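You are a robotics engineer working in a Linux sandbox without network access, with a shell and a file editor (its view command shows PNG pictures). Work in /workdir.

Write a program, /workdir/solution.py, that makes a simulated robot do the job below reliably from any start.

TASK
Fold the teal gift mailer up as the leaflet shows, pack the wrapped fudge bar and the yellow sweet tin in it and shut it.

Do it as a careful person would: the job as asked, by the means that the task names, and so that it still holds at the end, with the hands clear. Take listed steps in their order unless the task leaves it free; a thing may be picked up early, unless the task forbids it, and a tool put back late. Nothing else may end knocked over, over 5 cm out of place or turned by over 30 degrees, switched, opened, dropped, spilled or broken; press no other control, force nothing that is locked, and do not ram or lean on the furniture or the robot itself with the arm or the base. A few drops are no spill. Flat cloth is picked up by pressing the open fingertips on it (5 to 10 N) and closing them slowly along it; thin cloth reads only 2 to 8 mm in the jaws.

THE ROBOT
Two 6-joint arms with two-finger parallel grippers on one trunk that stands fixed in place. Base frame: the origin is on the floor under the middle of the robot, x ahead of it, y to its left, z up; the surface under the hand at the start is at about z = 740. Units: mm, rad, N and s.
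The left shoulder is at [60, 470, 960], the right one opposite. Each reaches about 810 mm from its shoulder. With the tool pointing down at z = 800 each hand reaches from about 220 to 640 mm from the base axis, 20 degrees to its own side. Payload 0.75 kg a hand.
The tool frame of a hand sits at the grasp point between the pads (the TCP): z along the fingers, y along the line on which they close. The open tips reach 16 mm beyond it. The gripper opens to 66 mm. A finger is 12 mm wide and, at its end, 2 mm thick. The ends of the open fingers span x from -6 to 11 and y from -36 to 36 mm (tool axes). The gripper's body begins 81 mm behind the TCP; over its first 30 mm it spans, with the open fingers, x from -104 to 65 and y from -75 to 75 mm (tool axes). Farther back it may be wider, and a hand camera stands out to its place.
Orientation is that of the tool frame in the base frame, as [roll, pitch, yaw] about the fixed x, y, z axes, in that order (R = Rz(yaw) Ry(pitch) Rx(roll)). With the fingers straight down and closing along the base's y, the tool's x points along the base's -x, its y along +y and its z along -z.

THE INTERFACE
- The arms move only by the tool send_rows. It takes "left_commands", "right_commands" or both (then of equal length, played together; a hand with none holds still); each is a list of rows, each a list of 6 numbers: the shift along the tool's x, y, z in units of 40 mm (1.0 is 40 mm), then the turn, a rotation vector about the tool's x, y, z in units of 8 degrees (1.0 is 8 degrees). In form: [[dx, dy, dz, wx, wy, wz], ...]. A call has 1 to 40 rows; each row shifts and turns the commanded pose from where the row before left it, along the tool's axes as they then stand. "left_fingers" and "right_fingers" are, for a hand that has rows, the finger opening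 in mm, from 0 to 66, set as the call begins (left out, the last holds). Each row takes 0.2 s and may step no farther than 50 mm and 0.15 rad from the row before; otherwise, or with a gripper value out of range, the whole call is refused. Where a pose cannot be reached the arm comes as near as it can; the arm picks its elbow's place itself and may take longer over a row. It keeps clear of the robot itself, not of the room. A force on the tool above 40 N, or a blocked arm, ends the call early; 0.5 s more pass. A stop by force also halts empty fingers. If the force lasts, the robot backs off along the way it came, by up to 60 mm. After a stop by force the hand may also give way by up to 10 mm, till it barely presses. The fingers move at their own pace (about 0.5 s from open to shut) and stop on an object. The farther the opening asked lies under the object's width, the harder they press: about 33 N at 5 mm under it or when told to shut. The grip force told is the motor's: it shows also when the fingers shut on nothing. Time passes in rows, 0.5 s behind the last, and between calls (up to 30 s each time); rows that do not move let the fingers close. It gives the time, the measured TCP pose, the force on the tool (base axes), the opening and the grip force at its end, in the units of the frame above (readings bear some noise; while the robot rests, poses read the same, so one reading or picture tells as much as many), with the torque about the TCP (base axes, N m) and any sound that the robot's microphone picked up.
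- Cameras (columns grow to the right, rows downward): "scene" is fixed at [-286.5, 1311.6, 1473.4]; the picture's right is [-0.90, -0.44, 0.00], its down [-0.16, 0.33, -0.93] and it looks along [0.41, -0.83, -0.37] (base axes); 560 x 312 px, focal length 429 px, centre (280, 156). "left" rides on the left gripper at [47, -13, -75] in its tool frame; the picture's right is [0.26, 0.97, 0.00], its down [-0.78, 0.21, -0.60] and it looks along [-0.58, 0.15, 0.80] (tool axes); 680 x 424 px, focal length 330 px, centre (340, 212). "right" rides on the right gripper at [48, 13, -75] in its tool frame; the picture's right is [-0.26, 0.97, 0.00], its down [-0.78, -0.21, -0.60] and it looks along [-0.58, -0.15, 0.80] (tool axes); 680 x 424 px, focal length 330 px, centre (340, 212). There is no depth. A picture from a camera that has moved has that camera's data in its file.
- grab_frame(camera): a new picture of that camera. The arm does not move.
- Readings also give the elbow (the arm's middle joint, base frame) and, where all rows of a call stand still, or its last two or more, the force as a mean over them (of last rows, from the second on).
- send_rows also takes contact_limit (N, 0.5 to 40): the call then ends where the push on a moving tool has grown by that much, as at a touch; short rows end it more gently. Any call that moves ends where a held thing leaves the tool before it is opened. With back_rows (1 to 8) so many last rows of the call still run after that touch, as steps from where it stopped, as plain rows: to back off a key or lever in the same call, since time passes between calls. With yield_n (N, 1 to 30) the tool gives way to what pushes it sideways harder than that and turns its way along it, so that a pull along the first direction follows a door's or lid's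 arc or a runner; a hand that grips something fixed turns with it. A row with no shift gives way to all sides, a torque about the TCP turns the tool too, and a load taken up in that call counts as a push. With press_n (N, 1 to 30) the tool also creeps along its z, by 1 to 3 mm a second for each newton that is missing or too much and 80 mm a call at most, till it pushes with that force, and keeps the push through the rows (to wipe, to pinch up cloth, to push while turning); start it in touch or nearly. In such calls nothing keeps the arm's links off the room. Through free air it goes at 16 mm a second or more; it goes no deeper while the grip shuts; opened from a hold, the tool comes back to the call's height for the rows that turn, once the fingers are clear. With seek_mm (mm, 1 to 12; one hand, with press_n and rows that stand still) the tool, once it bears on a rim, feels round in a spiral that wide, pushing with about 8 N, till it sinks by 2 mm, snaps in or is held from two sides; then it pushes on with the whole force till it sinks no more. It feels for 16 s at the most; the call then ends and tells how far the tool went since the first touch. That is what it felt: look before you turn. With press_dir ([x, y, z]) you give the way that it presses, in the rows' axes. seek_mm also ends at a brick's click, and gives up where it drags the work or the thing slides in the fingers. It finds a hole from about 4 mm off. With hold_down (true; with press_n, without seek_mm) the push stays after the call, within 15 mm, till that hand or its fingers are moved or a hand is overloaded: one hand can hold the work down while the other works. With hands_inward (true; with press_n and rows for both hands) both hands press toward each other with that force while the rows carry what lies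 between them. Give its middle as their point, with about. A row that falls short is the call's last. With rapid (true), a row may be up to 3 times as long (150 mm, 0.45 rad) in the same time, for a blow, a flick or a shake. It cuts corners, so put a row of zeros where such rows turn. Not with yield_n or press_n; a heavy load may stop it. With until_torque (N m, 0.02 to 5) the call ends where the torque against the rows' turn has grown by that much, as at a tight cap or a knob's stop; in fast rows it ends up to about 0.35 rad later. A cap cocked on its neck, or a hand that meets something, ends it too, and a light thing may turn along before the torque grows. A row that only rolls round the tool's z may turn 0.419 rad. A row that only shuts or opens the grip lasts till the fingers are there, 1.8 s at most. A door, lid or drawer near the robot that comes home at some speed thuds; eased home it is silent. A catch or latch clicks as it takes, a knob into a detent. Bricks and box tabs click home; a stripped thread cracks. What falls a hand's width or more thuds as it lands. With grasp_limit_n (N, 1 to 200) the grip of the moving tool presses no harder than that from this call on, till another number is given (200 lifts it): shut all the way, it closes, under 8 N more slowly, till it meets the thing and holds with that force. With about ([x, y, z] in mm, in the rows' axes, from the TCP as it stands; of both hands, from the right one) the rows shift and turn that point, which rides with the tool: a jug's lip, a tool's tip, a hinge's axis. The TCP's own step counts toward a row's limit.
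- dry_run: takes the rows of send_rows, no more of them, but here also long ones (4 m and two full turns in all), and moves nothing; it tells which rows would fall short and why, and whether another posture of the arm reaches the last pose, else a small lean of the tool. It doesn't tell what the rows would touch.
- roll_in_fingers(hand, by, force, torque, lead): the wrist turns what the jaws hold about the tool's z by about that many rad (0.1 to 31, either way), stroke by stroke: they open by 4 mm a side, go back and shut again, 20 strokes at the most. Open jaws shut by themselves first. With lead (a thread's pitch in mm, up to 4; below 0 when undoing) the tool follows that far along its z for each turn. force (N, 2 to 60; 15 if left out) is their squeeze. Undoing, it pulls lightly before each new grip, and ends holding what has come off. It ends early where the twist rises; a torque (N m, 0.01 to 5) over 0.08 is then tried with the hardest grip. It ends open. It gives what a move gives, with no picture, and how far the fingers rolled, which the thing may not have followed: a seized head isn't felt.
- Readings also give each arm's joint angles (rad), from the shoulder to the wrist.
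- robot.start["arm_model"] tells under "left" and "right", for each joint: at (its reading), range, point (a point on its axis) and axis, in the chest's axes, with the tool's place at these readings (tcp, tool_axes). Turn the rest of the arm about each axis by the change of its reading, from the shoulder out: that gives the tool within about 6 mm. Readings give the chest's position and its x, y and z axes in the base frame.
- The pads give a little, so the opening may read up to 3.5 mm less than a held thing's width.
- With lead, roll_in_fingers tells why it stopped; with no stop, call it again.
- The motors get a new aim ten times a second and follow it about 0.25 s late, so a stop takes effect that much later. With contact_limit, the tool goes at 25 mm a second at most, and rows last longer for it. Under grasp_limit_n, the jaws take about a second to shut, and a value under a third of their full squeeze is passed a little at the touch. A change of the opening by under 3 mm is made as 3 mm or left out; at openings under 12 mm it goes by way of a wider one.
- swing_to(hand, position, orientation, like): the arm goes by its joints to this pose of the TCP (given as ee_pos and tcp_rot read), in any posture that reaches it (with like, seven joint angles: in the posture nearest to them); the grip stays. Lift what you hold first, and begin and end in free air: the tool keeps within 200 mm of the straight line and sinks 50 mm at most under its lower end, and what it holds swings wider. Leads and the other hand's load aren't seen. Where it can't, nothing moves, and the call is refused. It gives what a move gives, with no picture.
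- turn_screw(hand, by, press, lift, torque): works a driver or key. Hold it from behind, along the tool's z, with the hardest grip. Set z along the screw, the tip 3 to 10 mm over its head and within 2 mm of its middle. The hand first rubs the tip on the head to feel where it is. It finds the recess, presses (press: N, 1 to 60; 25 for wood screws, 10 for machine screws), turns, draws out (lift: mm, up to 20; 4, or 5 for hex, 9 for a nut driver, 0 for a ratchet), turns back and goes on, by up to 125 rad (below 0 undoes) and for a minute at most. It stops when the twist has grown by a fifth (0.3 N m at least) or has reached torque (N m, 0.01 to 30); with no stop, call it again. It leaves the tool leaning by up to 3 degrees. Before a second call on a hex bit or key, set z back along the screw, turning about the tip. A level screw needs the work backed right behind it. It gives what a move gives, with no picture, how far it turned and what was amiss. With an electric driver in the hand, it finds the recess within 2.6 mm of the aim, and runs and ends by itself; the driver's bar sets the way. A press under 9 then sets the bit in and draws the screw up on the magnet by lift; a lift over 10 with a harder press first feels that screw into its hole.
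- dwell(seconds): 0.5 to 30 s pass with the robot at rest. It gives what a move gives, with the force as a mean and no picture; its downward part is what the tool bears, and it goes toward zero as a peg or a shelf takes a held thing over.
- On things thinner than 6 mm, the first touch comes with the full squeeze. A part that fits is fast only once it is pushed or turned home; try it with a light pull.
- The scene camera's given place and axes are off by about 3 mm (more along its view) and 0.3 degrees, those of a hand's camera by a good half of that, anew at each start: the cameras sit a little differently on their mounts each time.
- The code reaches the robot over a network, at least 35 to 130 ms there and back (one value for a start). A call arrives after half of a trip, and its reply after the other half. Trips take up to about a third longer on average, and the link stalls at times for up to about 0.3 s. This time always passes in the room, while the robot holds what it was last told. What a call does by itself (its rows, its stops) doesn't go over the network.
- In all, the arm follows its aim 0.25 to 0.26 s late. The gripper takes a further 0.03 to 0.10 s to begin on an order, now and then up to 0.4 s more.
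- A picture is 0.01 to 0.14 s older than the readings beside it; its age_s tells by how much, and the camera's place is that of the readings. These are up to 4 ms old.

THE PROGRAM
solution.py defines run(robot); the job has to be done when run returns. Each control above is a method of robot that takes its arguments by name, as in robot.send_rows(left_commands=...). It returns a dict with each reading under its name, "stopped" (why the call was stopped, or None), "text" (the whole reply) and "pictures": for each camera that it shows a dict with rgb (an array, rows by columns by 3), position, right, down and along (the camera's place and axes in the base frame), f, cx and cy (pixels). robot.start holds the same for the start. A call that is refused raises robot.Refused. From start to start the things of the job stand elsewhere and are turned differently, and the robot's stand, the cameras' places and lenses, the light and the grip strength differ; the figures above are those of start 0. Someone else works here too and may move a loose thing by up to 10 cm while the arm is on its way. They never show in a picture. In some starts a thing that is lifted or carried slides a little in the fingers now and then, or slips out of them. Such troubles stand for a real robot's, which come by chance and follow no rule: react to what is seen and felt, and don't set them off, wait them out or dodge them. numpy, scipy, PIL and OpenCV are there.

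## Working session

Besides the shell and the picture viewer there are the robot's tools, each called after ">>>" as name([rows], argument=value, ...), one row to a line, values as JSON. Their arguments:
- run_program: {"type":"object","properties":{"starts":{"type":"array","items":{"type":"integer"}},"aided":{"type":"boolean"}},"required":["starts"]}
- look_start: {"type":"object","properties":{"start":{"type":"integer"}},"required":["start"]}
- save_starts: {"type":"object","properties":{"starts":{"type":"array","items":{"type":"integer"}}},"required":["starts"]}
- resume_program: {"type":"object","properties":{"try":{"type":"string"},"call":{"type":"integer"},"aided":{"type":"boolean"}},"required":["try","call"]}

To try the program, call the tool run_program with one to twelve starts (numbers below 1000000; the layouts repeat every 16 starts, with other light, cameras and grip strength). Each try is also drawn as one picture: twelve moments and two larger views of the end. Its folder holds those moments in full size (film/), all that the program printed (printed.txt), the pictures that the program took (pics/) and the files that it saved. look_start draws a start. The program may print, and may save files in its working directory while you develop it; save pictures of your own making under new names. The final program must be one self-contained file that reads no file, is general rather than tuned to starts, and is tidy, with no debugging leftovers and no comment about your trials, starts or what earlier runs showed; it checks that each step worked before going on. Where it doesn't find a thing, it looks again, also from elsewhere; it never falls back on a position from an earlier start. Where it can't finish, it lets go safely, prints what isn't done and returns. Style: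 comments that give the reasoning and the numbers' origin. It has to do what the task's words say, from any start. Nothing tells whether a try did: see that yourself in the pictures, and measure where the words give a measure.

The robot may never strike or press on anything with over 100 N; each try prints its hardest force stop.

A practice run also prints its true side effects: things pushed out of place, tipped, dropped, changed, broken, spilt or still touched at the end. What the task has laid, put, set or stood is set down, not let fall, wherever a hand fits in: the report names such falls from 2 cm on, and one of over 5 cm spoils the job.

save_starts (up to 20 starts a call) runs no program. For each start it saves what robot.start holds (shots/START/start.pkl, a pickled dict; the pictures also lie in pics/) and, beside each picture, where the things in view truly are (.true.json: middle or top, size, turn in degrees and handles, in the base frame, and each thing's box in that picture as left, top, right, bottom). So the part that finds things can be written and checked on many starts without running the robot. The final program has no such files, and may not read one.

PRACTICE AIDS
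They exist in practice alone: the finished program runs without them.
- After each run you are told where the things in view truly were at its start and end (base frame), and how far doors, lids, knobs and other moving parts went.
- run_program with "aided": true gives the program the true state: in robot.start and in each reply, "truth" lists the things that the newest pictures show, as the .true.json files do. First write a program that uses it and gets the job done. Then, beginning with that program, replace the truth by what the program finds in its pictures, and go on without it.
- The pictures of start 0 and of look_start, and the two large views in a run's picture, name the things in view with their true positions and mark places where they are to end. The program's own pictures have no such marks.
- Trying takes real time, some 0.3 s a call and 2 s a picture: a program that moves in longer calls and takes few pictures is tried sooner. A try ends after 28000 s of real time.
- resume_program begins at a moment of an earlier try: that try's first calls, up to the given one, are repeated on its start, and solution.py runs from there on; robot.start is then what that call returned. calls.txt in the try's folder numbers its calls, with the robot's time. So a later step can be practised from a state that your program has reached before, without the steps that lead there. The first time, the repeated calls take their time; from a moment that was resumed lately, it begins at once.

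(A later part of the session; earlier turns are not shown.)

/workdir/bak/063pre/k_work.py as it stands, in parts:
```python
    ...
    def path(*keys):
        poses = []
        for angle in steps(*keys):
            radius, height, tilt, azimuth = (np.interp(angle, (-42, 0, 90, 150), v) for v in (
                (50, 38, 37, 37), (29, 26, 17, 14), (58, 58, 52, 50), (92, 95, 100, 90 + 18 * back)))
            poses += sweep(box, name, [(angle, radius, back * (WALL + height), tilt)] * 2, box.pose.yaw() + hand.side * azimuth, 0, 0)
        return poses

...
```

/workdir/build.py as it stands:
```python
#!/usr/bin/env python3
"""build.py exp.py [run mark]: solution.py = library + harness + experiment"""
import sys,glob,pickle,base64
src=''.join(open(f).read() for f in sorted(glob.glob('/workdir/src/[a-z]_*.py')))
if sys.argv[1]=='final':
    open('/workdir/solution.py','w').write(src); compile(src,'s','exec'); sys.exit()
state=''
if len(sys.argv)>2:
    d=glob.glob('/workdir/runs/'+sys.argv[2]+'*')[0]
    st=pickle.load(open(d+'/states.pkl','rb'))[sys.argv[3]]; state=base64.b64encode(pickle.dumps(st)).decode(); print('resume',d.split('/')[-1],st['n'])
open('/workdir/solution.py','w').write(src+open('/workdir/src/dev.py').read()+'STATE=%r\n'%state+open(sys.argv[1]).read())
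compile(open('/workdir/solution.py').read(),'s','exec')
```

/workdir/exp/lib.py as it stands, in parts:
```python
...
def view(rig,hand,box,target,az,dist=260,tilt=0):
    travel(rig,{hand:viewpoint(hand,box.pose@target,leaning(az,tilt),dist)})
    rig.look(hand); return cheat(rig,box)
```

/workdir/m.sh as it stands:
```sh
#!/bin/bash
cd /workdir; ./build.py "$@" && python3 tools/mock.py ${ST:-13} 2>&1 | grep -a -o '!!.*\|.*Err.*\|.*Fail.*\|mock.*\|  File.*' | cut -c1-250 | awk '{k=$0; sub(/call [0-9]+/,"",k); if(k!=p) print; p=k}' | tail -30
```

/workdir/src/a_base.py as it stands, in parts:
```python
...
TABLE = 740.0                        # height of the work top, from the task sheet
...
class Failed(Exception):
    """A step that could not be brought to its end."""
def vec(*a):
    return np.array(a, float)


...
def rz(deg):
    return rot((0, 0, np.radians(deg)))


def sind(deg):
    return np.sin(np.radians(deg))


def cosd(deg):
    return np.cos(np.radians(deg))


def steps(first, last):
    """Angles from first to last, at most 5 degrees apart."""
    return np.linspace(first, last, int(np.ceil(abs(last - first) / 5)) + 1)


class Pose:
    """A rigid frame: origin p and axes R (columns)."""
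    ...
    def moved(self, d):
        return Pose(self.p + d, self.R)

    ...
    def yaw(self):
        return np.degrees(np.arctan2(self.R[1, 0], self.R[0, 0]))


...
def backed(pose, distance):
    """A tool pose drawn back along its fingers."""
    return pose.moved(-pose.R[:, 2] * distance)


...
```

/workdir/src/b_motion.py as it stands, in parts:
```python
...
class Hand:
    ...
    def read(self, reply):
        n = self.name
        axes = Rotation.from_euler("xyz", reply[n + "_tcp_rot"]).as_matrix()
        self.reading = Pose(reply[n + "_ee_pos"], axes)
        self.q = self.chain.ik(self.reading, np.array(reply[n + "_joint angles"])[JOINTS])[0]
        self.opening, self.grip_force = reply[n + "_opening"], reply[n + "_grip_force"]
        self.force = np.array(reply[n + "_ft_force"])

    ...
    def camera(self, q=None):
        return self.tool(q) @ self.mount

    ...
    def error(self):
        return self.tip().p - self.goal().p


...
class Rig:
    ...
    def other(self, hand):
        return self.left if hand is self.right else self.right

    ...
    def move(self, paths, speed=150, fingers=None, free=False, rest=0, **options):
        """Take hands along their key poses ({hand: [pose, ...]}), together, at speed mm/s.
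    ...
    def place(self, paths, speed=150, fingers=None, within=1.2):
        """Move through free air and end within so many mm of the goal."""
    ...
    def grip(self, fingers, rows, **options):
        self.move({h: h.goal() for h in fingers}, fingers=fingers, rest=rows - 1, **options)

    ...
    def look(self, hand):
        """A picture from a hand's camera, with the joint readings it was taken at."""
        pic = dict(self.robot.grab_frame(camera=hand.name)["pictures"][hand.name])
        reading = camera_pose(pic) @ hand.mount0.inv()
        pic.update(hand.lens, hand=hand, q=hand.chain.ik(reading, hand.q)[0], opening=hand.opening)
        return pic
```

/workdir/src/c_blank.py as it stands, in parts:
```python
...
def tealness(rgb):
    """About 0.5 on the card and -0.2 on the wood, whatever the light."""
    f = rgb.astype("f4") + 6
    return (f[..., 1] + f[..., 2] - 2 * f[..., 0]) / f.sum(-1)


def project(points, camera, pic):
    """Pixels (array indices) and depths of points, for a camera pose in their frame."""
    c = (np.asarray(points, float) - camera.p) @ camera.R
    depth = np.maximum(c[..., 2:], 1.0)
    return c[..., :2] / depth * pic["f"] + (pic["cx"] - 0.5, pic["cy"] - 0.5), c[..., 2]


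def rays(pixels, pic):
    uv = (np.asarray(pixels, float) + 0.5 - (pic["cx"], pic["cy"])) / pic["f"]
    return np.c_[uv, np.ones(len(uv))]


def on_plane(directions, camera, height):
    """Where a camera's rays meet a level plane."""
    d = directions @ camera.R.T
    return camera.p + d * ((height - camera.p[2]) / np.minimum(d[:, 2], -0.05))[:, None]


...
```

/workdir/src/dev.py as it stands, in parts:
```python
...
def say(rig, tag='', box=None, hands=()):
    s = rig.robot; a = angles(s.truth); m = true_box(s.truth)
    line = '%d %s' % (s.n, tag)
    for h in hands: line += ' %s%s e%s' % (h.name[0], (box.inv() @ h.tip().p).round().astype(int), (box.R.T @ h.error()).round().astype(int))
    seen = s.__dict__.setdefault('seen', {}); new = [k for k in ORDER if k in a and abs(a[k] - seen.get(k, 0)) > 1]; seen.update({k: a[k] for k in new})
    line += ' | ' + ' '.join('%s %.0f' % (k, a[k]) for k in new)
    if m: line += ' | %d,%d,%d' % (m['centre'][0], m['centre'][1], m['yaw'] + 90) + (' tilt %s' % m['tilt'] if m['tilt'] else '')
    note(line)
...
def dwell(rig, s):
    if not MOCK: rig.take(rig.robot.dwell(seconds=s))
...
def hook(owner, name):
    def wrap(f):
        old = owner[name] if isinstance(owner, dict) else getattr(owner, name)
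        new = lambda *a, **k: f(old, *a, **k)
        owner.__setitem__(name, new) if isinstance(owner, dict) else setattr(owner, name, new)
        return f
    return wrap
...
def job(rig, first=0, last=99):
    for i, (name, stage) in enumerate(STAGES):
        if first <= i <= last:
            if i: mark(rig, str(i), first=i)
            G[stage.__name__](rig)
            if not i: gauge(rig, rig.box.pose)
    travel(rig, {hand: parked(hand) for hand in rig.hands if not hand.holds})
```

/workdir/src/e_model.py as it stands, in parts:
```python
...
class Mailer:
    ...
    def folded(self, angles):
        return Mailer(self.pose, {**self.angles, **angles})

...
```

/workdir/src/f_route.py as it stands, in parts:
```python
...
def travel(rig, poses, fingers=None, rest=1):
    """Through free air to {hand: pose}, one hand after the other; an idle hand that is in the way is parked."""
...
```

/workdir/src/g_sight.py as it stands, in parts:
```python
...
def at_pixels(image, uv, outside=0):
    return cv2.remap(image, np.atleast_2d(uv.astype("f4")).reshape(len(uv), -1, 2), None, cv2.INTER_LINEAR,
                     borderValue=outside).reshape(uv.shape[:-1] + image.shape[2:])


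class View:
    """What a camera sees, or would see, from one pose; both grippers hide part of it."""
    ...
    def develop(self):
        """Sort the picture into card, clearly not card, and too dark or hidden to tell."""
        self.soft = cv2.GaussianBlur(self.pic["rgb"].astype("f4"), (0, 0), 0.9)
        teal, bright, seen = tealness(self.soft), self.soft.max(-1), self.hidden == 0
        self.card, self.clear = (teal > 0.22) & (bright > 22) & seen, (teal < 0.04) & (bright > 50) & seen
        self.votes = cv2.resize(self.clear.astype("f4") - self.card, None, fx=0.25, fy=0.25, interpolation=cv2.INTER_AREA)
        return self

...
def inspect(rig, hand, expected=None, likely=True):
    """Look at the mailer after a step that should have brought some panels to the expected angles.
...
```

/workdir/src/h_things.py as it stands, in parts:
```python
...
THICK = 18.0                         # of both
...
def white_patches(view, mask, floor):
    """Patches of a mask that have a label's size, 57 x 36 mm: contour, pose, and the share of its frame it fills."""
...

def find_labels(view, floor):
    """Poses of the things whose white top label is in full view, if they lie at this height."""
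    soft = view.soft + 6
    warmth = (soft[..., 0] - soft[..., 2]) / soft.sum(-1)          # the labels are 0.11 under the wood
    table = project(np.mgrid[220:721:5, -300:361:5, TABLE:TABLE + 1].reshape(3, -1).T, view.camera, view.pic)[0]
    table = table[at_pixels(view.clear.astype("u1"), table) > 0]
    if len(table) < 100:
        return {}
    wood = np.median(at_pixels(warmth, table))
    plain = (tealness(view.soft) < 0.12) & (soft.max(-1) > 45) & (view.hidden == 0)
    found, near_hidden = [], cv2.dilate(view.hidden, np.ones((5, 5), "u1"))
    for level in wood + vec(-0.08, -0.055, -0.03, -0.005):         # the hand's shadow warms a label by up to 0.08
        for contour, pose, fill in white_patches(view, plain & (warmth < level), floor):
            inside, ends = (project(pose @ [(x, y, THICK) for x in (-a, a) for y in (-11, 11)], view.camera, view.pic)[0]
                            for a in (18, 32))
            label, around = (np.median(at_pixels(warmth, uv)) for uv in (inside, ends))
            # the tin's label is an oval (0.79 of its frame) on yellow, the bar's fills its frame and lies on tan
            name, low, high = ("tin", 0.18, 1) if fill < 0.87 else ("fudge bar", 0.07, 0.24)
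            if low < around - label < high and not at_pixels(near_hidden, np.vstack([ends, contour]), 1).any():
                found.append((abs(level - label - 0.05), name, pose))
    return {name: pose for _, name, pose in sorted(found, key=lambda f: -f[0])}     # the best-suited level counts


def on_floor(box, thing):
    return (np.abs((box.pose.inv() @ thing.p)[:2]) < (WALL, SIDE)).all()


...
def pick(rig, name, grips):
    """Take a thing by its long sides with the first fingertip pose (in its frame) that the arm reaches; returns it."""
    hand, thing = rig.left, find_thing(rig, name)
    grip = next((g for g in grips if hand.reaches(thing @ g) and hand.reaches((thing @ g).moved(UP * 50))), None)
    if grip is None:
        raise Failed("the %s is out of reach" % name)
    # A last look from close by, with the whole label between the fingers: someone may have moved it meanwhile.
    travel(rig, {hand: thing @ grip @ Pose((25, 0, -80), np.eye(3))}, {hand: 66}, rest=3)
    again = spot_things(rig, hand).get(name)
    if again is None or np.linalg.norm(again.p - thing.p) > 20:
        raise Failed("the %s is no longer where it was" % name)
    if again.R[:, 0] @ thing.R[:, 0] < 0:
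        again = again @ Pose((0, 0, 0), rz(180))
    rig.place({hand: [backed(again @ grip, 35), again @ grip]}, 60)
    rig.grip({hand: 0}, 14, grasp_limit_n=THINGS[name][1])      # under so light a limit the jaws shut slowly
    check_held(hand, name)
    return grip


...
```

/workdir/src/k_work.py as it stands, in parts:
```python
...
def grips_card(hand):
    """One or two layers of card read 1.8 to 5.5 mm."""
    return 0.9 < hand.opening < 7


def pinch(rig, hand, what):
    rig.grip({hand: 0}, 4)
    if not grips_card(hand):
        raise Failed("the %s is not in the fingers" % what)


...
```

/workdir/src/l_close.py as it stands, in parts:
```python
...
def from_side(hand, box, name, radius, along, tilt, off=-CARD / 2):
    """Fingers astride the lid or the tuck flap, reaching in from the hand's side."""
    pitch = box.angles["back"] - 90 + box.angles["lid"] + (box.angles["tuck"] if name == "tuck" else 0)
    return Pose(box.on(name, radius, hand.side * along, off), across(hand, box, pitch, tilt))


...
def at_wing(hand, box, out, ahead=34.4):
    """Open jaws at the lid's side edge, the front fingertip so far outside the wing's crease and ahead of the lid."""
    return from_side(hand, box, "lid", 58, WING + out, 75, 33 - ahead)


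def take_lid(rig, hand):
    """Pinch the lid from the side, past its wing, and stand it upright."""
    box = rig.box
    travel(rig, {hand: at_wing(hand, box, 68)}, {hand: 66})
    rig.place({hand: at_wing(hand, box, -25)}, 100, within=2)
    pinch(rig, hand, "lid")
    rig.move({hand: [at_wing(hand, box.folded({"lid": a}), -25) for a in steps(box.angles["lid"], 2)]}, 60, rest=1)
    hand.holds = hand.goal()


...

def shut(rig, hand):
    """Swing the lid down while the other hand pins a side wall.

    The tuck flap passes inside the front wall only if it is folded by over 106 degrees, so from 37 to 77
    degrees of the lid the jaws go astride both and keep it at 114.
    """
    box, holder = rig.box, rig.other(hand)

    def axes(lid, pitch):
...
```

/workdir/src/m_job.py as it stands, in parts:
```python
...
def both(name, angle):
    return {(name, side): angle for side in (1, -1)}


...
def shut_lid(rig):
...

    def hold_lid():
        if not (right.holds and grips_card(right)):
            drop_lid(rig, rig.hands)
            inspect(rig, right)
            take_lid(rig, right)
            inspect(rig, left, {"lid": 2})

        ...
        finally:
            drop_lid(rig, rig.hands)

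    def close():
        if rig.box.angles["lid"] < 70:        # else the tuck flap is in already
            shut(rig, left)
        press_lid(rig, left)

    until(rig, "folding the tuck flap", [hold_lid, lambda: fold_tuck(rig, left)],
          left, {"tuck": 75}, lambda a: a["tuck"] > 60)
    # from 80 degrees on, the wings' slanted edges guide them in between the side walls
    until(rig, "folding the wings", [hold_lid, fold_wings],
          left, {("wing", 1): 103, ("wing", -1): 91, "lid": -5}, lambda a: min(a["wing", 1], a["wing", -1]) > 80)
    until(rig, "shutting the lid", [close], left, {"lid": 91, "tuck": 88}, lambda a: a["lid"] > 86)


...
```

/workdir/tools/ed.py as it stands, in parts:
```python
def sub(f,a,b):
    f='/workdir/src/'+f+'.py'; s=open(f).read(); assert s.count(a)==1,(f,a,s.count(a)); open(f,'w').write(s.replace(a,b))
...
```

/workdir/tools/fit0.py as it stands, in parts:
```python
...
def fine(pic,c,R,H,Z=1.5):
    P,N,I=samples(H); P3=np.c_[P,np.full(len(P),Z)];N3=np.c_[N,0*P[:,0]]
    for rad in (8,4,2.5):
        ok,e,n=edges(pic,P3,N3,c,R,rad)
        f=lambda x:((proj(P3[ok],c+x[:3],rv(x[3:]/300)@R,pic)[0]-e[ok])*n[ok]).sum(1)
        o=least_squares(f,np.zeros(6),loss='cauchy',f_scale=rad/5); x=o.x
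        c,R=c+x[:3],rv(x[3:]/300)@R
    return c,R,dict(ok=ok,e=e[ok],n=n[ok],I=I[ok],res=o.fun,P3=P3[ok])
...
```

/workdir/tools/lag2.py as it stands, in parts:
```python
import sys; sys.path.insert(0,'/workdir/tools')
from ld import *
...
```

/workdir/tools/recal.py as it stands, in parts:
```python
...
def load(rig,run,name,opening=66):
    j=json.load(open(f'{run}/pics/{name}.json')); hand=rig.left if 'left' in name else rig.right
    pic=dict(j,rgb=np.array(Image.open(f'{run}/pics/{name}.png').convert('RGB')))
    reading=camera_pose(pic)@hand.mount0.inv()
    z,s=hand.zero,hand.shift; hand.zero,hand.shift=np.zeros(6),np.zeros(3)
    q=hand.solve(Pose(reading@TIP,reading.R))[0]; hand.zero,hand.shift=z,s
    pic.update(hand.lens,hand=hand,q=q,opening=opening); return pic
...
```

View /workdir/v/c1.png

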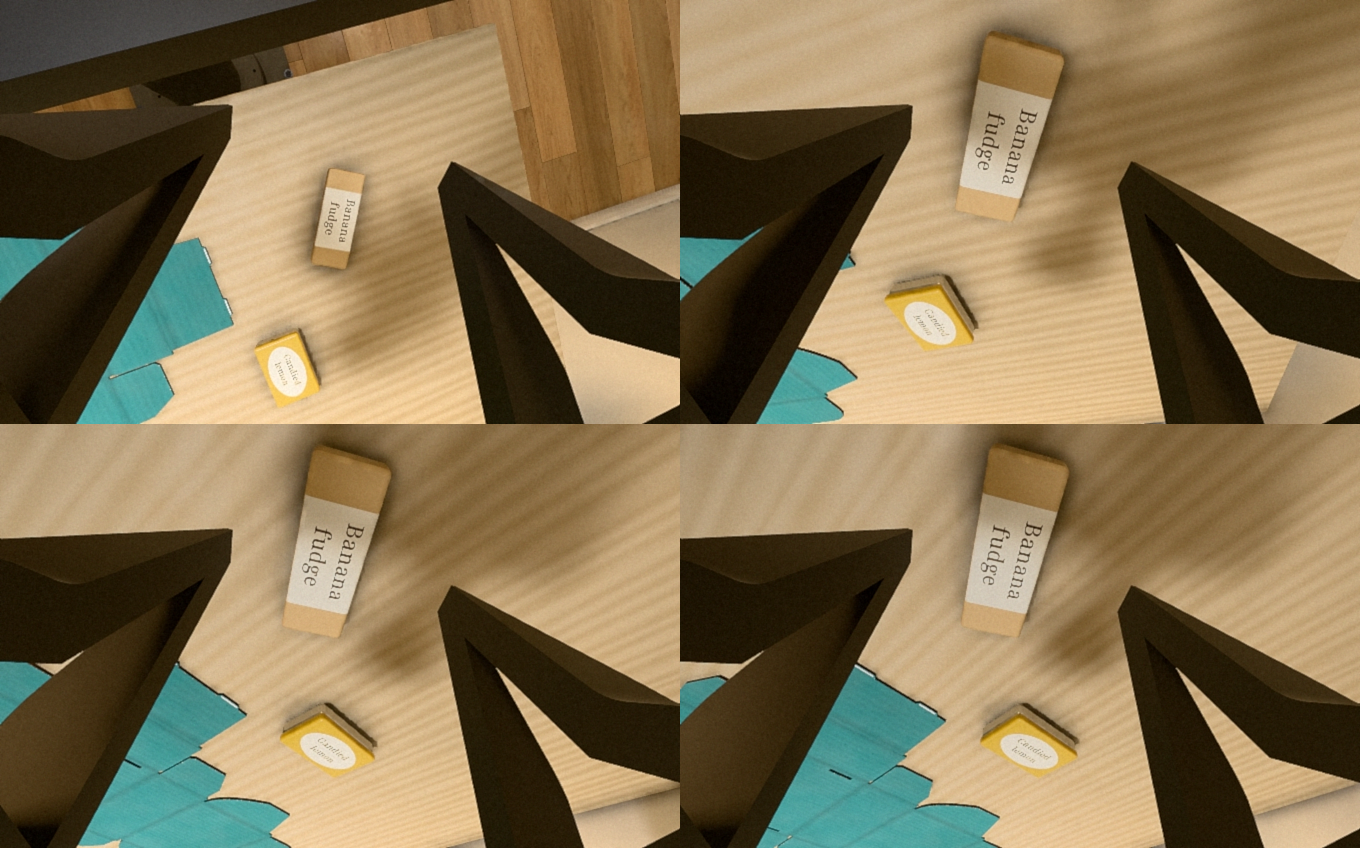

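```bash
cd /workdir && cat > /tmp/lab.py <<'E'
import pickle,cv2,glob,numpy as np,sys
exec(''.join(open(f).read() for f in sorted(glob.glob('/workdir/src/[a-z]_*.py'))))
def mk(v):
    w=View.__new__(View); w.pic=dict(v['lens'],rgb=cv2.imdecode(v['png'],1)); w.camera=Pose(*v['camera']); w.hidden=cv2.imdecode(v['hidden'],0); return w.develop()
def cands(view,floor):
    soft = view.soft + 6
    warmth = (soft[..., 0] - soft[..., 2]) / soft.sum(-1)
    table = project(np.mgrid[220:721:5, -300:361:5, TABLE:TABLE + 1].reshape(3, -1).T, view.camera, view.pic)[0]
    table = table[at_pixels(view.clear.astype("u1"), table) > 0]
    if len(table)<100: return []
    wood = np.median(at_pixels(warmth, table))
    plain = (tealness(view.soft) < 0.12) & (soft.max(-1) > 45) & (view.hidden == 0)
    out=[]; near_hidden=cv2.dilate(view.hidden, np.ones((5, 5), "u1"))
    for level in wood + vec(-0.08, -0.055, -0.03, -0.005):
        for contour, pose, fill in white_patches(view, plain & (warmth < level), floor):
            inside, ends = (project(pose @ [(x, y, THICK) for x in (-a, a) for y in (-11, 11)], view.camera, view.pic)[0] for a in (18, 32))
            label, around = (np.median(at_pixels(warmth, uv)) for uv in (inside, ends))
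            name, low, high = ("tin", 0.18, 1) if fill < 0.87 else ("fudge bar", 0.07, 0.24)
            rim = on_plane(rays(cv2.convexHull(contour)[:, 0], view.pic), view.camera, floor + THICK)[:, :2].astype("f4")
            ok=low < around - label < high and not at_pixels(near_hidden, np.vstack([ends, contour]), 1).any()
            out.append(dict(name=name,ok=ok,level=level-wood,score=abs(level - label - 0.05),area=cv2.moments(rim)['m00'],fill=fill,pose=pose))
    return out
R=[]
for f in sorted(glob.glob('runs/06[0-5]_*/sights.pkl')):
    for s in pickle.load(open(f,'rb')):
        if 'found' not in s or not s['true']: continue
        v=mk(s['views'][0]); c=cands(v,TABLE)
        for n,t in s['true'].items():
            if t is None: continue
            t=Pose(*t['__pose__'])
            k=[dict(x,d=(x['pose'].p-t.p)[:2],dy=(x['pose'].yaw()-t.yaw()+90)%180-90,pose=None) for x in c if np.linalg.norm((x['pose'].p-t.p)[:2])<20]
            R.append((f.split('/')[1],s['n'],n,v.camera.p[2]-740,k))
pickle.dump(R,open('/tmp/lab.pkl','wb'))
for r in R:
    if r[0]=='065_start102' and r[1] in (69,71,88,118,143) and r[2]!='tin':
        print(r[:4])
        for x in r[4]: print('   ',x['name'],x['ok'],round(x['level'],3),round(x['score'],3),round(x['area']),round(x['fill'],2),x['d'].round(1),round(x['dy'],1))
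E
python3 /tmp/lab.py
```

```text
('065_start102', 69, 'fudge bar', np.float64(332.39232005029))
    fudge bar True -0.03 0.017 1944 0.96 [ 2.6 -0.7] 0.7
    fudge bar True -0.005 0.008 2084 0.96 [ 2.8 -0.8] 0.1
('065_start102', 71, 'fudge bar', np.float64(174.86547218674912))
    fudge bar True -0.03 0.01 1870 0.9 [ 6.1 -2.4] -8.8
('065_start102', 88, 'fudge bar', np.float64(177.70534933165868))
    fudge bar True -0.03 0.013 1907 0.91 [ 5.1 -3.1] -7.1
('065_start102', 118, 'fudge bar', np.float64(177.1797056817918))
('065_start102', 143, 'fudge bar', np.float64(176.59439433154398))
    fudge bar True -0.03 0.003 1776 0.95 [ 4.6 -5.3] -0.9
```

```bash
cd /workdir && cat > /tmp/lab2.py <<'E'
import pickle,cv2,glob,numpy as np,sys
src=''.join(open(f).read() for f in sorted(glob.glob('/workdir/src/[a-z]_*.py')))
exec(src)
old=find_labels
i=src.index('def find_labels'); j=src.index('def on_floor')
exec(src[i:j].replace('find_labels','fine').replace('vec(-0.08, -0.055, -0.03, -0.005)','np.linspace(-0.08, -0.005, 7)'))
def mk(v):
    w=View.__new__(View); w.pic=dict(v['lens'],rgb=cv2.imdecode(v['png'],1)); w.camera=Pose(*v['camera']); w.hidden=cv2.imdecode(v['hidden'],0); return w.develop()
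tot={}
for f in sorted(glob.glob('runs/06[0-5]_*/sights.pkl')):
    for s in pickle.load(open(f,'rb')):
        if 'found' not in s or not s['true']: continue
        v=mk(s['views'][0]); near=v.camera.p[2]-740<230
        res={'old':old(v,TABLE),'fine':fine(v,TABLE)}
        for n,t in s['true'].items():
            if t is None: continue
            t=Pose(*t['__pose__']); e={}
            for k,r in res.items():
                if n in r: e[k]=np.r_[(r[n].p-t.p)[:2],(r[n].yaw()-t.yaw()+90)%180-90]; tot.setdefault((n,near,k),[]).append(e[k])
            if len(e)==1 or any(abs(x[2])>2.5 or np.hypot(*x[:2])>12 for x in e.values()): print(f.split('/')[1],s['n'],n,near,{k:x.round(1).tolist() for k,x in e.items()})
for k,v in sorted(tot.items()): print(k,len(v),np.std(v,0).round(1),np.abs(v).max(0).round(1))
E
python3 /tmp/lab2.py
```

```text
062_start26 50 tin False {'fine': [-0.1, 0.5, 1.3]}
063_start35 42 fudge bar True {'old': [-3.1, -0.5, -2.7], 'fine': [-3.1, -0.5, -2.7]}
065_start102 71 fudge bar True {'old': [6.1, -2.4, -8.8], 'fine': [6.1, -2.4, -8.8]}
065_start102 88 fudge bar True {'old': [5.1, -3.1, -7.1], 'fine': [5.1, -3.1, -7.1]}
065_start102 104 fudge bar True {'old': [5.0, -2.6, -7.5], 'fine': [2.9, -3.0, -2.0]}
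065_start102 118 fudge bar True {'fine': [2.4, -3.7, -3.1]}
065_start102 128 fudge bar True {'old': [4.4, -3.6, -6.2], 'fine': [4.4, -3.6, -6.2]}
065_start102 514 fudge bar False {'old': [4.7, -2.6, -4.4], 'fine': [4.5, -2.4, -2.8]}
065_start106 36 fudge bar False {'old': [-2.3, -2.0, -3.5], 'fine': [0.1, -0.6, -0.6]}
('fudge bar', np.False_, 'fine') 91 [2.4 0.8 0.7] [6.3 3.  2.8]
('fudge bar', np.False_, 'old') 91 [2.5 0.8 0.9] [6.3 3.  4.4]
('fudge bar', np.True_, 'fine') 37 [3.  1.4 2.1] [8.1 5.3 8.8]
('fudge bar', np.True_, 'old') 36 [3.1 1.3 2.4] [8.1 5.3 8.8]
('tin', np.False_, 'fine') 293 [2.5 0.9 0.6] [6.3 3.4 2. ]
('tin', np.False_, 'old') 292 [2.5 0.9 0.6] [6.3 3.4 2. ]
('tin', np.True_, 'fine') 117 [3.2 0.9 0.5] [7.6 3.1 2. ]
('tin', np.True_, 'old') 117 [3.2 0.9 0.5] [7.6 3.1 2. ]
```

```bash
cd /workdir && python3 - <<'E'
import sys; sys.path.insert(0,'/workdir/tools'); from ed import *
sub('h_things','''    for level in wood + vec(-0.08, -0.055, -0.03, -0.005):         # the hand's shadow warms a label by up to 0.08''',
'''    for level in wood + np.linspace(-0.08, -0.005, 7):             # the hand's shadow warms a label by up to 0.08''')
sub('h_things','''    if again is None or np.linalg.norm(again.p - thing.p) > 20:
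        raise Failed("the %s is no longer where it was" % name)
    if again.R[:, 0] @ thing.R[:, 0] < 0:
        again = again @ Pose((0, 0, 0), rz(180))
    rig.place({hand: [backed(again @ grip, 35), again @ grip]}, 60)
''','''    if again is None or np.linalg.norm(again.p - thing.p) > 20 or abs(again.R[:, 0] @ thing.R[:, 1]) > sind(15):
        raise Failed("the %s is no longer where it was" % name)
    # So near, the hand's shadow can cut a corner off the label, so its turn is taken from the first look.
    goal = Pose(again.p, thing.R) @ grip
    rig.place({hand: [backed(goal, 35), goal]}, 60)
''')
E
cat tools/ed.py; grep -a "" runs/070_start102/log.txt | cut -c1-170 | tail -70
```

```text
def sub(f,a,b):
    f='/workdir/src/'+f+'.py'; s=open(f).read(); assert s.count(a)==1,(f,a,s.count(a)); open(f,'w').write(s.replace(a,b))
def cut(f,a,b,new=''):
    """replace from a up to (not including) b; b None = end of file"""
    f='/workdir/src/'+f+'.py'; s=open(f).read(); assert s.count(a)==1,(f,a,s.count(a)); i=s.index(a); j=s.index(b,i+1) if b else len(s); open(f,'w').write(s[:i]+new+s[j:])
534 fold_wing.travel:4 l[106 141 127] e[ 0 -4  3] | BW 90 LID 2 TF 74 lT 90 lBE 90 lW -1 rO 90 rT 90 rI 90 rFE 90 rBE 90 | 372,88,-6 tilt 1
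535 fold_wing.place:5 l[104 109 124] e[-3 -3  0] |  | 372,88,-6 tilt 2
536 fold_wing.place:5 l[105 110 123] e[-1 -3 -1] |  | 372,88,-6 tilt 2
537 fold_wing.place:5 l[107 111 124] e[ 0 -1  0] |  | 372,88,-6 tilt 2
538 fold_wing:9 l[ 74 115 122] e[2 1 1] | lW 13 | 368,89,-4 tilt 2
   nominal 15 [ 72. 112. 121.] other [ 44. -46. 123.]
539 fold_wing:9 l[ 64 113 122] e[6 7 2] | lO 90 lW 23 | 367,89,-4 tilt 2
   nominal 35 [ 60. 107. 121.] other [ 43. -46. 123.]
540 fold_wing:9 l[ 50  97 120] e[5 6 1] | lI 90 lW 60 | 367,89,-3 tilt 2
   nominal 55 [ 51.  98. 120.] other [ 43. -46. 122.]
541 fold_wing:9 l[ 45  87 119] e[5 6 1] | lW 80 | 367,89,-3 tilt 2
   nominal 75 [ 46.  86. 120.] other [ 43. -47. 122.]
542 fold_wing:9 l[ 41  68 118] e[1 5 0] | lW 110 | 367,89,-4 tilt 2
   nominal 100 [ 45.  70. 120.] other [ 43. -47. 122.]
543 fold_wing:9 l[ 51  54 120] e[0 4 0] | lW 132 | 370,88,-5 tilt 2
   nominal 128 [ 52.  54. 120.] other [ 45. -48. 123.]
544 fold_wing:11 o5.2 l[ 48  51 120] e[-2 -1  0] | LID 1 lW 172 | 373,88,-5 tilt 2
545 drop_lid:6 l[ 49  53 121] e[-1  2  1] | lW 128 | 373,88,-6 tilt 2
546 drop_lid:7 l[ 50 145 121] e[0 0 1] | lW 91 | 373,88,-6 tilt 2
547 attempt.travel:4 l[-127   52  240] e[3 1 3] | FW 90 | 373,88,-6 tilt 2
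548 seen 1 0.000 x 372(+4) y 88(-2) yaw -6(-0) lW 91(-0)
550 experiment.place:6 o25.9 l[ 21  38 176] e[3 0 3] | lW 127 | 373,88,-6 tilt 2
551 experiment.place:6 o25.5 l[ 21  38 175] e[ 3 -1  2] | lW 128 | 373,88,-6 tilt 2
552 experiment.place:6 o25.5 l[ 20  37 175] e[ 2 -1  1] |  | 373,88,-6 tilt 2
553 experiment.place:6 o25.9 l[ 18  38 174] e[0 0 0] | lW 125 | 373,88,-6 tilt 2
554 experiment.pinch:7 o1.8 l[ 18  38 175] e[0 0 1] | LID 3 TF 72 lW 91 | 372,87,-6 tilt 1
555 drop_lid:6 r[ 46 -50 124] e[0 1 4] |  | 369,90,-6
556 drop_lid:7 r[  51 -144  120] e[1 1 0] |  | 369,90,-6
557 attempt.travel:4 r[  43 -192  207] e[ 2 -2  0] | lFE 90 | 369,90,-6
558 seen 1 0.001 x 366(-0) y 93(+2) yaw -6(+0) lFE 83(-7)
mark held 558
560 fold_wing.place:5 r[ 104 -111  125] e[0 2 1] |  | 369,90,-6
561 fold_wing.place:5 r[ 103 -111  125] e[-1  2  0] |  | 369,90,-6
562 fold_wing:9 r[  77 -116  121] e[ 7 -2  0] | rW 15 | 369,90,-6
   nominal 15 [  69. -112.  122.] other [ 22.  34. 173.]
563 fold_wing:9 r[  62 -110  120] e[11 -5 -1] | rW 38 | 369,90,-6
   nominal 35 [  58. -107.  121.] other [ 22.  34. 173.]
564 fold_wing:9 r[ 46 -97 120] e[ 8 -5 -1] | rW 66 | 369,90,-7
   nominal 55 [ 49. -98. 120.] other [ 22.  34. 173.]
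565 fold_wing:9 r[ 42 -86 120] e[ 6 -5 -1] | rW 82 | 369,90,-7
   nominal 75 [ 43. -86. 120.] other [ 22.  34. 173.]
566 fold_wing:9 r[ 40 -69 119] e[ 4 -4 -2] | rW 105 | 369,90,-7
   nominal 100 [ 43. -70. 119.] other [ 22.  34. 173.]
567 fold_wing:9 r[ 47 -53 119] e[ 1 -3 -2] | rW 129 | 369,90,-6
   nominal 128 [ 50. -54. 120.] other [ 22.  34. 173.]
568 fold_wing:11 o5.2 r[ 45 -51 120] e[-2  0  0] | rW 172 | 368,90,-7
569 drop_lid:6 r[ 47 -51 120] e[-1  1  0] | rW 131 | 368,90,-7
570 drop_lid:7 r[  47 -145  120] e[0 0 0] | rW 91 | 368,90,-7
571 experiment:13 o25.9 l[  2 125 177] e[-2 -1 -1] | LID 1 lW 86 | 368,90,-7
574 seen 1 0.000 x 368(+2) y 91(-1) yaw -7(+0) lFE 83(-7) rW 91(-1)
```

```bash
cd /workdir && python3 - <<'E'
import sys; sys.path.insert(0,'/workdir/tools'); from ed import *
cut('l_close','def take_lid(rig, hand):','def shut(rig, hand):','''def at_tuck(hand, box):
    return from_side(hand, box, "tuck", 36, 52, 78)


def pinch_tuck(rig, hand, opening):
    travel(rig, {hand: backed(at_tuck(hand, rig.box), 95)}, {hand: opening})
    rig.place({hand: at_tuck(hand, rig.box)}, 100, within=2)
    pinch(rig, hand, "tuck flap")


def take_lid(rig, hand):
    """Pinch the lid from the side and stand it upright; once that side's wing is folded, hold it by the tuck flap."""
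    box = rig.box
    if box.angles["wing", hand.side] < 30:
        travel(rig, {hand: at_wing(hand, box, 68)}, {hand: 66})
        rig.place({hand: at_wing(hand, box, -25)}, 100, within=2)
        pinch(rig, hand, "lid")
        rig.move({hand: [at_wing(hand, box.folded({"lid": a}), -25) for a in steps(box.angles["lid"], 2)]}, 60, rest=1)
    else:
        pinch_tuck(rig, hand, 20)             # opened wider, the lower finger would meet the wing
    hand.holds = hand.goal()


def drop_lid(rig, hand):
    """If the hand holds the lid, it lets go and draws out along its fingers."""
    if hand.holds:
        hand.holds = None
        rig.grip({hand: 20}, 2)
        rig.move({hand: backed(hand.goal(), 95)}, 100)


def fold_tuck(rig, hand):
    """Pinch the tuck flap and fold it to 145 degrees; it springs back to about 80."""
    def pose(tuck):
        return at_tuck(hand, rig.box.folded({"tuck": tuck}))

    pinch_tuck(rig, hand, 50)
    rig.move({hand: [pose(a) for a in steps(rig.box.angles["tuck"], 145)]}, 100)
    rig.move({hand: [pose(a) for a in steps(145, 83)]}, 120)
    rig.move({hand: [pose(83), backed(pose(83), 95)]}, 80, {hand: 30})


def fold_wing(rig, hand):
    """Push a wing round with the front finger, then pinch it flat on the lid; let go at once, it stands at 91 degrees."""
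    box, angles = rig.box, (-15, 15, 35, 55, 75, 100, 128)
    travel(rig, {hand: at_wing(hand, box, 68, -22)}, {hand: 66})
    rig.place({hand: at_wing(hand, box, 36, -22)}, 80, within=2)
    # The fingertip has to stay on the outer half of the 51 mm wing: farther in it jams, farther out it slips off.
    # So the arm goes round in short arcs and leads each by as much as it gave way in the last.
    for first, last in zip(angles, angles[1:]):
        lead = -hand.error()
        rig.move({hand: [at_wing(hand, box, 37 * cosd(a), 37 * sind(a) + 3).moved(lead) for a in steps(first, last)]}, 50)
    rig.move({hand: at_wing(hand, box, -25)}, 30, {hand: 0}, rest=4)
    rig.grip({hand: 66}, 2)
    rig.move({hand: at_wing(hand, box, 68)}, 100)


''')
cut('m_job','    def hold_lid():','    def close():','''    def hold_lid(hand):
        if not (hand.holds and grips_card(hand)):
            drop_lid(rig, hand)
            inspect(rig, hand)
            take_lid(rig, hand)
            drop_lid(rig, rig.other(hand))
            inspect(rig, rig.other(hand), {"lid": 2})

    def fold_wings():
        for hand in rig.hands:
            if rig.box.angles["wing", hand.side] <= 80:
                hold_lid(rig.other(hand))
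                fold_wing(rig, hand)
                inspect(rig, hand, {("wing", hand.side): 91})
        for hand in rig.hands:
            drop_lid(rig, hand)

''')
sub('m_job','[hold_lid, lambda: fold_tuck(rig, left)]','[lambda: hold_lid(right), lambda: fold_tuck(rig, left)]')
sub('m_job','''[hold_lid, fold_wings],
          left, {("wing", 1): 103, ("wing", -1): 91, "lid": -5}, lambda''','''[fold_wings],
          left, {"lid": -5, **both("wing", 91)}, lambda''')
E
sed -n '/^def shut_lid/,/^STAGES/p' src/m_job.py; cat exp/all.py; cat tools/mock.py | head -90
```

```text
def shut_lid(rig):
    """Leaflet steps 6 and 7. One hand holds the lid while the other folds a flap of it."""
    left, right = rig.hands

    def hold_lid(hand):
        if not (hand.holds and grips_card(hand)):
            drop_lid(rig, hand)
            inspect(rig, hand)
            take_lid(rig, hand)
            drop_lid(rig, rig.other(hand))
            inspect(rig, rig.other(hand), {"lid": 2})

    def fold_wings():
        for hand in rig.hands:
            if rig.box.angles["wing", hand.side] <= 80:
                hold_lid(rig.other(hand))
                fold_wing(rig, hand)
                inspect(rig, hand, {("wing", hand.side): 91})
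        for hand in rig.hands:
            drop_lid(rig, hand)

    def close():
        if rig.box.angles["lid"] < 70:        # else the tuck flap is in already
            shut(rig, left)
        press_lid(rig, left)

    until(rig, "folding the tuck flap", [lambda: hold_lid(right), lambda: fold_tuck(rig, left)],
          left, {"tuck": 75}, lambda a: a["tuck"] > 60)
    # from 80 degrees on, the wings' slanted edges guide them in between the side walls
    until(rig, "folding the wings", [fold_wings],
          left, {"lid": -5, **both("wing", 91)}, lambda a: min(a["wing", 1], a["wing", -1]) > 80)
    until(rig, "shutting the lid", [close], left, {"lid": 91, "tuck": 88}, lambda a: a["lid"] > 86)


STAGES = [("finding the blank", survey), ("making room", clear_table), ("front and back wall", raise_walls),
def experiment(rig, first=0):
    job(rig, first)
    dwell(rig, 10); say(rig, 'end'); print('done', {k: round(v) for k, v in angles(rig.robot.truth).items()})
"""kinematic dry run of solution.py: reach, joint limits, clearance of hands from table, platform and each other"""
import sys,pickle,json,os,io,contextlib; sys.path.insert(0,'/workdir')
import numpy as np, solution as S
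from solution import *
from scipy.spatial import cKDTree
def boxpts(x,y,z,st=8):
    g=np.stack(np.meshgrid(*[np.linspace(a,b,max(2,int((b-a)/st)+1)) for a,b in (x,y,z)],indexing='ij'),-1)
    m=np.ones(g.shape[:3],bool); m[1:-1,1:-1,1:-1]=False; return g[m]
def hand_points(side,opening):
    P={}
    f=[]
    for sg in (1,-1):
        c=finger_corners(sg,opening).reshape(3,4,3)
        for a,b in ((0,1),(1,2)):
            for u in np.linspace(0,1,12):
                q=c[a]*(1-u)+c[b]*u
                for v in np.linspace(0,1,5):
                    for w in (0,.5,1): f.append((q[0]*(1-v)+q[2]*v)*(1-w)+(q[1]*(1-v)+q[3]*v)*w)
    P['fingers']=np.array(f)
    P['rail']=np.vstack([boxpts((-30,22),(-75,75),(-112,-81)),boxpts((-25,25),(-opening/2-27,opening/2+27),(-85,-66)),boxpts((-30,25),(-35,35),(-180,-112))])
    P['d405']=np.vstack([boxpts((-104,-58),(-22,22),(-135,-84)),boxpts((-60,-30),(-15,15),(-135,-105))])
    P['cam']=np.vstack([boxpts((42,65),(-side*13-12,-side*13+12),(-98,-74)),boxpts((20,45),(-side*13-4,-side*13+4),(-96,-86))])
    P['wrist']=boxpts((-25,25),(-25,25),(-235,-180))
    return P
class Mock:
    Refused=Exception
    def __init__(s,start):
        s.start=start; s.ch={h:Chain(start,h) for h in ('left','right')}; s.q={h:s.ch[h].at.copy() for h in s.ch}; s.cmd={h:s.ch[h].tool for h in s.ch}; s.op={h:66 for h in s.ch}; s.t=0; s.n=0; s.hands=None; s.trace=[]
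    def reply(s):
        r=dict(stopped=None,text='',t=s.t)
        for h in s.ch:
            T=s.ch[h].fk(s.q[h]); r.update({h+'_ee_pos':T.p,h+'_tcp_rot':Rotation.from_matrix(T.R).as_euler('xyz'),h+'_joint angles':np.insert(s.q[h],2,0),h+'_opening':s.op[h],h+'_ft_force':[0,0,0],h+'_grip_force':0})
        return r
    def send_rows(s,**k):
        s.n+=1; cnt=max(len(k.get(h+'_commands',[])) for h in s.ch); warn={}
        for i in range(cnt):
            pts={}; body={}
            for h in s.ch:
                s.op[h]=k.get(h+'_fingers',s.op[h])
                if h+'_commands' in k:
                    r=np.array(k[h+'_commands'][i]); s.cmd[h]=s.cmd[h]@Pose(r[:3]*40,rot(r[3:]*np.radians(8))); q,e=s.ch[h].ik(s.cmd[h],s.q[h])
                    if e>2: warn[h+' short']=round(e)
                    if np.abs(q-s.q[h]).max()>.45: warn[h+' jump']=round(np.abs(q-s.q[h]).max(),2)
                    if abs(q[4])<.15: warn[h+' singular']=round(q[4],2)
                    if q[2]<.55: warn[h+' stretched']=min(warn.get(h+' stretched',9),round(q[2],2))
                    lim=np.minimum(q-s.ch[h].range[:,0],s.ch[h].range[:,1]-q)
                    if lim.min()<.06: warn[h+' limit%d'%lim.argmin()]=min(warn.get(h+' limit%d'%lim.argmin(),9),round(lim.min(),2))
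                    s.q[h]=q
                H=getattr(s.hands,h) if s.hands else None
                T=H.tool(s.q[h]) if H else s.ch[h].fk(s.q[h]); P=hand_points(1 if h=='left' else -1,s.op[h]); L=s.ch[h].links(s.q[h])[1]
                W={a:T@b for a,b in P.items()}; W['fore']=(np.linspace(L[2],L[4],20)[:,None]+np.vstack([np.eye(3),-np.eye(3)])*25).reshape(-1,3)
                for a,p in W.items():
                    if a!='fingers' and p[:,2].min()<TABLE+8: warn[h+' '+a+' table']=min(warn.get(h+' '+a+' table',99),round(p[:,2].min()-TABLE))
                    d=np.maximum(p[:,0]-190,np.maximum(p[:,2]-855,770-p[:,2])).min()
                    if d<10: warn[h+' '+a+' platform']=min(warn.get(h+' '+a+' platform',99),round(d))
                    for nm,d in (('sill',np.maximum.reduce([680-p[:,0],225-p[:,1],p[:,2]-885]).min()),('wall',(745-p[:,0]).min()),('leaflet',np.maximum.reduce([(400+.6*(p[:,2]-740)-p[:,0])*.86,p[:,1]+305,p[:,2]-1030]).min())):
                        if d<10: warn[h+' '+a+' '+nm]=min(warn.get(h+' '+a+' '+nm,99),round(d))
                body[h]=np.vstack([v for a,v in W.items() if a!='fingers'])
                pts[h]=np.vstack(list(W.values()))
            if s.hands and s.hands.box and os.environ.get('BOX'):
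                for h in s.ch:
                    if h+'_commands' not in k: continue
                    for n in PANELS:
                        o=PANELS[n][3]; loc=s.hands.box.frame(n).inv()@body[h]; near=loc[(np.abs(loc[:,2]-1.4)<12)&(loc[:,:2]>o.min(0)[:2]-12).all(1)&(loc[:,:2]<o.max(0)[:2]+12).all(1)]
                        for p in near:
                            d=np.hypot(max(0,-cv2.pointPolygonTest(o[:,:2].astype('f4'),(float(p[0]),float(p[1])),True)),p[2]-1.4)
                            if d<12: warn[h,n]=min(warn.get((h,n),99),round(d))
            d=cKDTree(pts['left']).query(pts['right'],distance_upper_bound=40)[0].min()
            if d<15: warn['hands']=min(warn.get('hands',99),round(d))
            s.t+=.2
        s.t+=.55
        if warn: print('   !! call',s.n,warn)
        return s.reply()
    def dwell(s,seconds): s.n+=1; s.t+=seconds; return s.reply()
    def grab_frame(s,camera):
        s.n+=1; pic=dict(s.start['pictures'][camera])
        if camera!='scene':
            h=getattr(s.hands,camera); c=s.ch[camera].fk(s.q[camera])@h.mount0; pic.update(position=c.p,right=c.R[:,0],down=c.R[:,1],along=c.R[:,2])
        return dict(stopped=None,text='',pictures={camera:pic})
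def loaded(s,tip,force,point=None):
    q=s.joints_for(tip,s.aim)[0]; _,points,axes=s.chain.links(q+s.zero)
    q=q+np.cross(axes,(tip.p if point is None else point)-s.shift-points)@force/1000/STIFFNESS
    lim=np.minimum(q-s.chain.range[:,0],s.chain.range[:,1]-q)
    if lim.min()<.05: print('\n   !! loaded',s.name,'limit',lim.argmin(),round(lim.min(),1),sys._getframe(1).f_code.co_name)
    return tip
def main(n):
    st=pickle.load(open(f'/workdir/shots/{n}/start.pkl','rb')); m=Mock(st)
    t=[t for t in json.load(open(f'/workdir/shots/{n}/pics/000_scene.true.json'))['things'] if t['name']=='teal gift mailer'][0]
    S.survey=lambda rig: setattr(rig,'box',Mailer(flat(*t['centre'][:2],t['yaw']+90)))
    S.locate_flat=lambda rig,hand,guess: (rig.look(hand),guess)[1]
```

```bash
cd /workdir && python3 - <<'E'
import sys; sys.path.insert(0,'/workdir/tools'); from ed import *
cut('m_job','    def fold_wings():','    def close():','''    def fold_wings():
        try:
            for hand in rig.hands:
                if rig.box.angles["wing", hand.side] <= 80:
                    hold_lid(rig.other(hand))
                    fold_wing(rig, hand)
                    inspect(rig, hand, {("wing", hand.side): 91})
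        finally:
            drop_lid(rig, left)
            drop_lid(rig, right)

''')
E
sed -n '90,200p' tools/mock.py; ./m.sh exp/all.py
```

```text
    S.locate_flat=lambda rig,hand,guess: (rig.look(hand),guess)[1]
    T={w:[flat(*t['centre'][:2],t['yaw']) for t in json.load(open(f'/workdir/shots/{n}/pics/000_scene.true.json'))['things'] if w.split()[0] in t['name']][0] for w in THINGS}
    def spot(rig,hand):
        rig.things.update({**T,**rig.things}); return {k:Pose(v.p,rz((v.yaw()+90)%180-90)) for k,v in rig.things.items()}
    S.spot_things=spot; S.check_held=lambda h,n: None; S.grips_card=lambda h: True; S.fit_mailer=lambda v,g,s: (0,g[0],np.eye(19))
    S.MOCK=True; S.Hand.loaded=loaded
    if S.STATE:
        import base64; rig,extra=restore(m,unplain(pickle.loads(base64.b64decode(S.STATE)))); m.n=rig.robot.n
        for h in rig.hands: m.q[h.name]=h.aim.copy(); m.cmd[h.name]=h.command=h.chain.fk(h.aim); m.op[h.name]=h.opening; h.q=h.aim.copy()
    else: rig,extra=Rig(Spy(m)),{}
    for h in rig.hands: h.sag*=0;h.sag_load*=0;h.friction*=0;h.friction_load*=0
    m.hands=rig; rig.robot.rig=S.NOW['rig']=rig
    S.say=lambda rig,tag='',*a,**k: print(rig.robot.n,tag,end='; ')
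    S.note=lambda *a: print(*a)
    S.experiment(rig,**extra); print('\nmock time %.0f s, %d calls'%(m.t,m.n))
if __name__=='__main__': main(int(sys.argv[1]))
!! call 74 {'right wrist leaflet': 10}
!! call 76 {'right wrist leaflet': 8}
!! call 80 {'right wrist leaflet': 0}
!! call 90 {'left rail platform': 10}
!! call 91 {'left rail platform': 8}
!! call 94 {'left rail platform': 8, 'hands': 14}
!! call 95 {'left rail platform': 8, 'hands': 13}
!! call 97 {'left rail platform': 8, 'hands': 14}
!! call 98 {'left rail platform': 10}
!! call 110 {'left d405 platform': 8}
mock time 945 s, 402 calls
```

```bash
cd /workdir && cat > exp/w4.py <<'E'
FIRST=[True]
@hook(G,'fold_wing')
def _fw(old, rig, hand):
    if not FIRST[0]: return old(rig, hand)
    FIRST[0]=False
    box, angles = rig.box, (-15, 15, 35, 55, 75, 100, 115)
    travel(rig, {hand: at_wing(hand, box, 68, -22)}, {hand: 66})
    rig.place({hand: at_wing(hand, box, 36, -22)}, 80, within=2)
    for first, last in zip(angles, angles[1:]):
        lead = -hand.error()
        rig.move({hand: [at_wing(hand, box, 37 * cosd(a), 37 * sind(a) + 3).moved(lead) for a in steps(first, last)]}, 50)
    rig.move({hand: at_wing(hand, box, 68)}, 100)
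def experiment(rig, first=0):
    job(rig, first)
    dwell(rig, 10); say(rig, 'end'); print('done', {k: round(v) for k, v in angles(rig.robot.truth).items()})
E
./build.py exp/w4.py 065_start102 'folding the tuck flap'
```

```text
resume 065_start102 533
```

>>> resume_program(try="065_start102", call=533, aided=true)

```text
start 102: the program ran to its end; ended at 1598 s after 204 calls; force stops 1, the hardest at 40 N; side effects: none; picture: runs/071_start102/film.png
truly, at the start (base frame, mm): teal gift mailer middle [368.0, -170.0, 741.0], turned -88.0 degrees; wrapped fudge bar middle [337.0, 178.0, 749.0], turned -28.0 degrees; teal gift mailer inside top [372.0, -170.0, 743.0], turned -88.0 degrees; yellow sweet tin middle [469.0, 84.0, 749.0], turned 2.0 degrees; teal gift mailer right back ear middle [454.0, -277.0, 741.0], turned to 0.0 degrees (shut 90.0, open 0.0); teal gift mailer right outer wall middle [372.0, -289.0, 741.0], turned to -0.0 degrees (shut 90.0, open 0.0); teal gift mailer right wall top middle [373.0, -323.0, 741.0], turned to 0.0 degrees (shut 90.0, open 0.0); teal gift mailer right inner wall middle [373.0, -356.0, 741.0], turned to 0.0 degrees (shut 90.0, open 0.0); teal gift mailer right lid wing middle [538.0, -265.0, 741.0], turned to 0.0 degrees (shut 90.0, open 0.0); teal gift mailer back wall middle [453.0, -168.0, 741.0], turned to -0.0 degrees (shut 90.0, open 0.0); teal gift mailer right front ear middle [289.0, -281.0, 741.0], turned to -0.0 degrees (shut 90.0, open 0.0); teal gift mailer lid middle [535.0, -166.0, 741.0], turned to -0.0 degrees (shut 90.0, open 0.0); teal gift mailer front wall middle [285.0, -173.0, 741.0], turned to 0.0 degrees (shut 90.0, open 0.0); leaflet middle [525.0, -539.0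, 873.0], turned -96.0 degrees; teal gift mailer tuck flap middle [613.0, -164.0, 741.0], turned to -0.0 degrees (shut 90.0, open 0.0); teal gift mailer left back ear middle [448.0, -60.0, 741.0], turned to 0.0 degrees (shut 90.0, open 0.0)
truly, at the end (base frame, mm): teal gift mailer middle [429.0, 84.0, 741.0], turned -106.0 degrees; yellow sweet tin middle [440.0, 51.0, 752.0], turned -105.0 degrees; teal gift mailer tuck flap middle [390.0, 96.0, 841.0], turned to 101.8 degrees (shut 90.0, open 0.0); teal gift mailer right lid wing middle [406.0, 11.0, 817.0], turned to 90.5 degrees (shut 90.0, open 0.0); teal gift mailer right wall top middle [405.0, 3.0, 803.0], turned to 88.2 degrees (shut 90.0, open 0.0); teal gift mailer lid middle [440.0, 81.0, 834.0], turned to 52.3 degrees (shut 90.0, open 0.0); teal gift mailer right outer wall middle [404.0, -1.0, 772.0], turned to 89.5 degrees (shut 90.0, open 0.0); teal gift mailer front wall middle [378.0, 99.0, 772.0], turned to 90.3 degrees (shut 90.0, open 0.0); teal gift mailer left lid wing middle [449.0, 159.0, 817.0], turned to 89.0 degrees (shut 90.0, open 0.0); teal gift mailer back wall middle [480.0, 69.0, 772.0], turned to 90.1 degrees (shut 90.0, open 0.0); teal gift mailer left wall top middle [453.0, 166.0, 803.0], turned to 89.3 degrees (shut 90.0, open 0.0); teal gift mailer left outer wall middle [453.0, 169.0, 772.0], turned to 89.5 degrees (shut 90.0, open 0.0); leaflet middle [526.0, -539.0, 873.0], turned -96.0 degrees
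truly, parts that move: teal gift mailer right back ear turns from 90 (shut) to 0 (open) degrees: 0 at the start, 0 to 89.5 on the way, 89.5 at the end; teal gift mailer right outer wall turns from 90 (shut) to 0 (open) degrees: -0 at the start, -0 to 90.4 on the way, 89.5 at the end; teal gift mailer right wall top turns from 90 (shut) to 0 (open) degrees: 0 at the start, 0 to 89.8 on the way, 88.2 at the end; teal gift mailer right inner wall turns from 90 (shut) to 0 (open) degrees: 0 at the start, 0 to 91.1 on the way, 91.1 at the end; teal gift mailer right lid wing turns from 90 (shut) to 0 (open) degrees: 0 at the start, -0.6 to 172 on the way, 90.5 at the end; teal gift mailer back wall turns from 90 (shut) to 0 (open) degrees: -0 at the start, -0 to 91.3 on the way, 90.1 at the end; teal gift mailer right front ear turns from 90 (shut) to 0 (open) degrees: -0 at the start, -0 to 89.5 on the way, 89.5 at the end; teal gift mailer lid turns from 90 (shut) to 0 (open) degrees: -0 at the start, -7.1 to 91.4 on the way, 52.3 at the end
FAILED shutting the lid did not work [('job', 2252), ('shut_lid', 2042), ('<lambda>', 2211), ('_until', 2231), ('until', 1879)]
tries 7 trouble 2
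```

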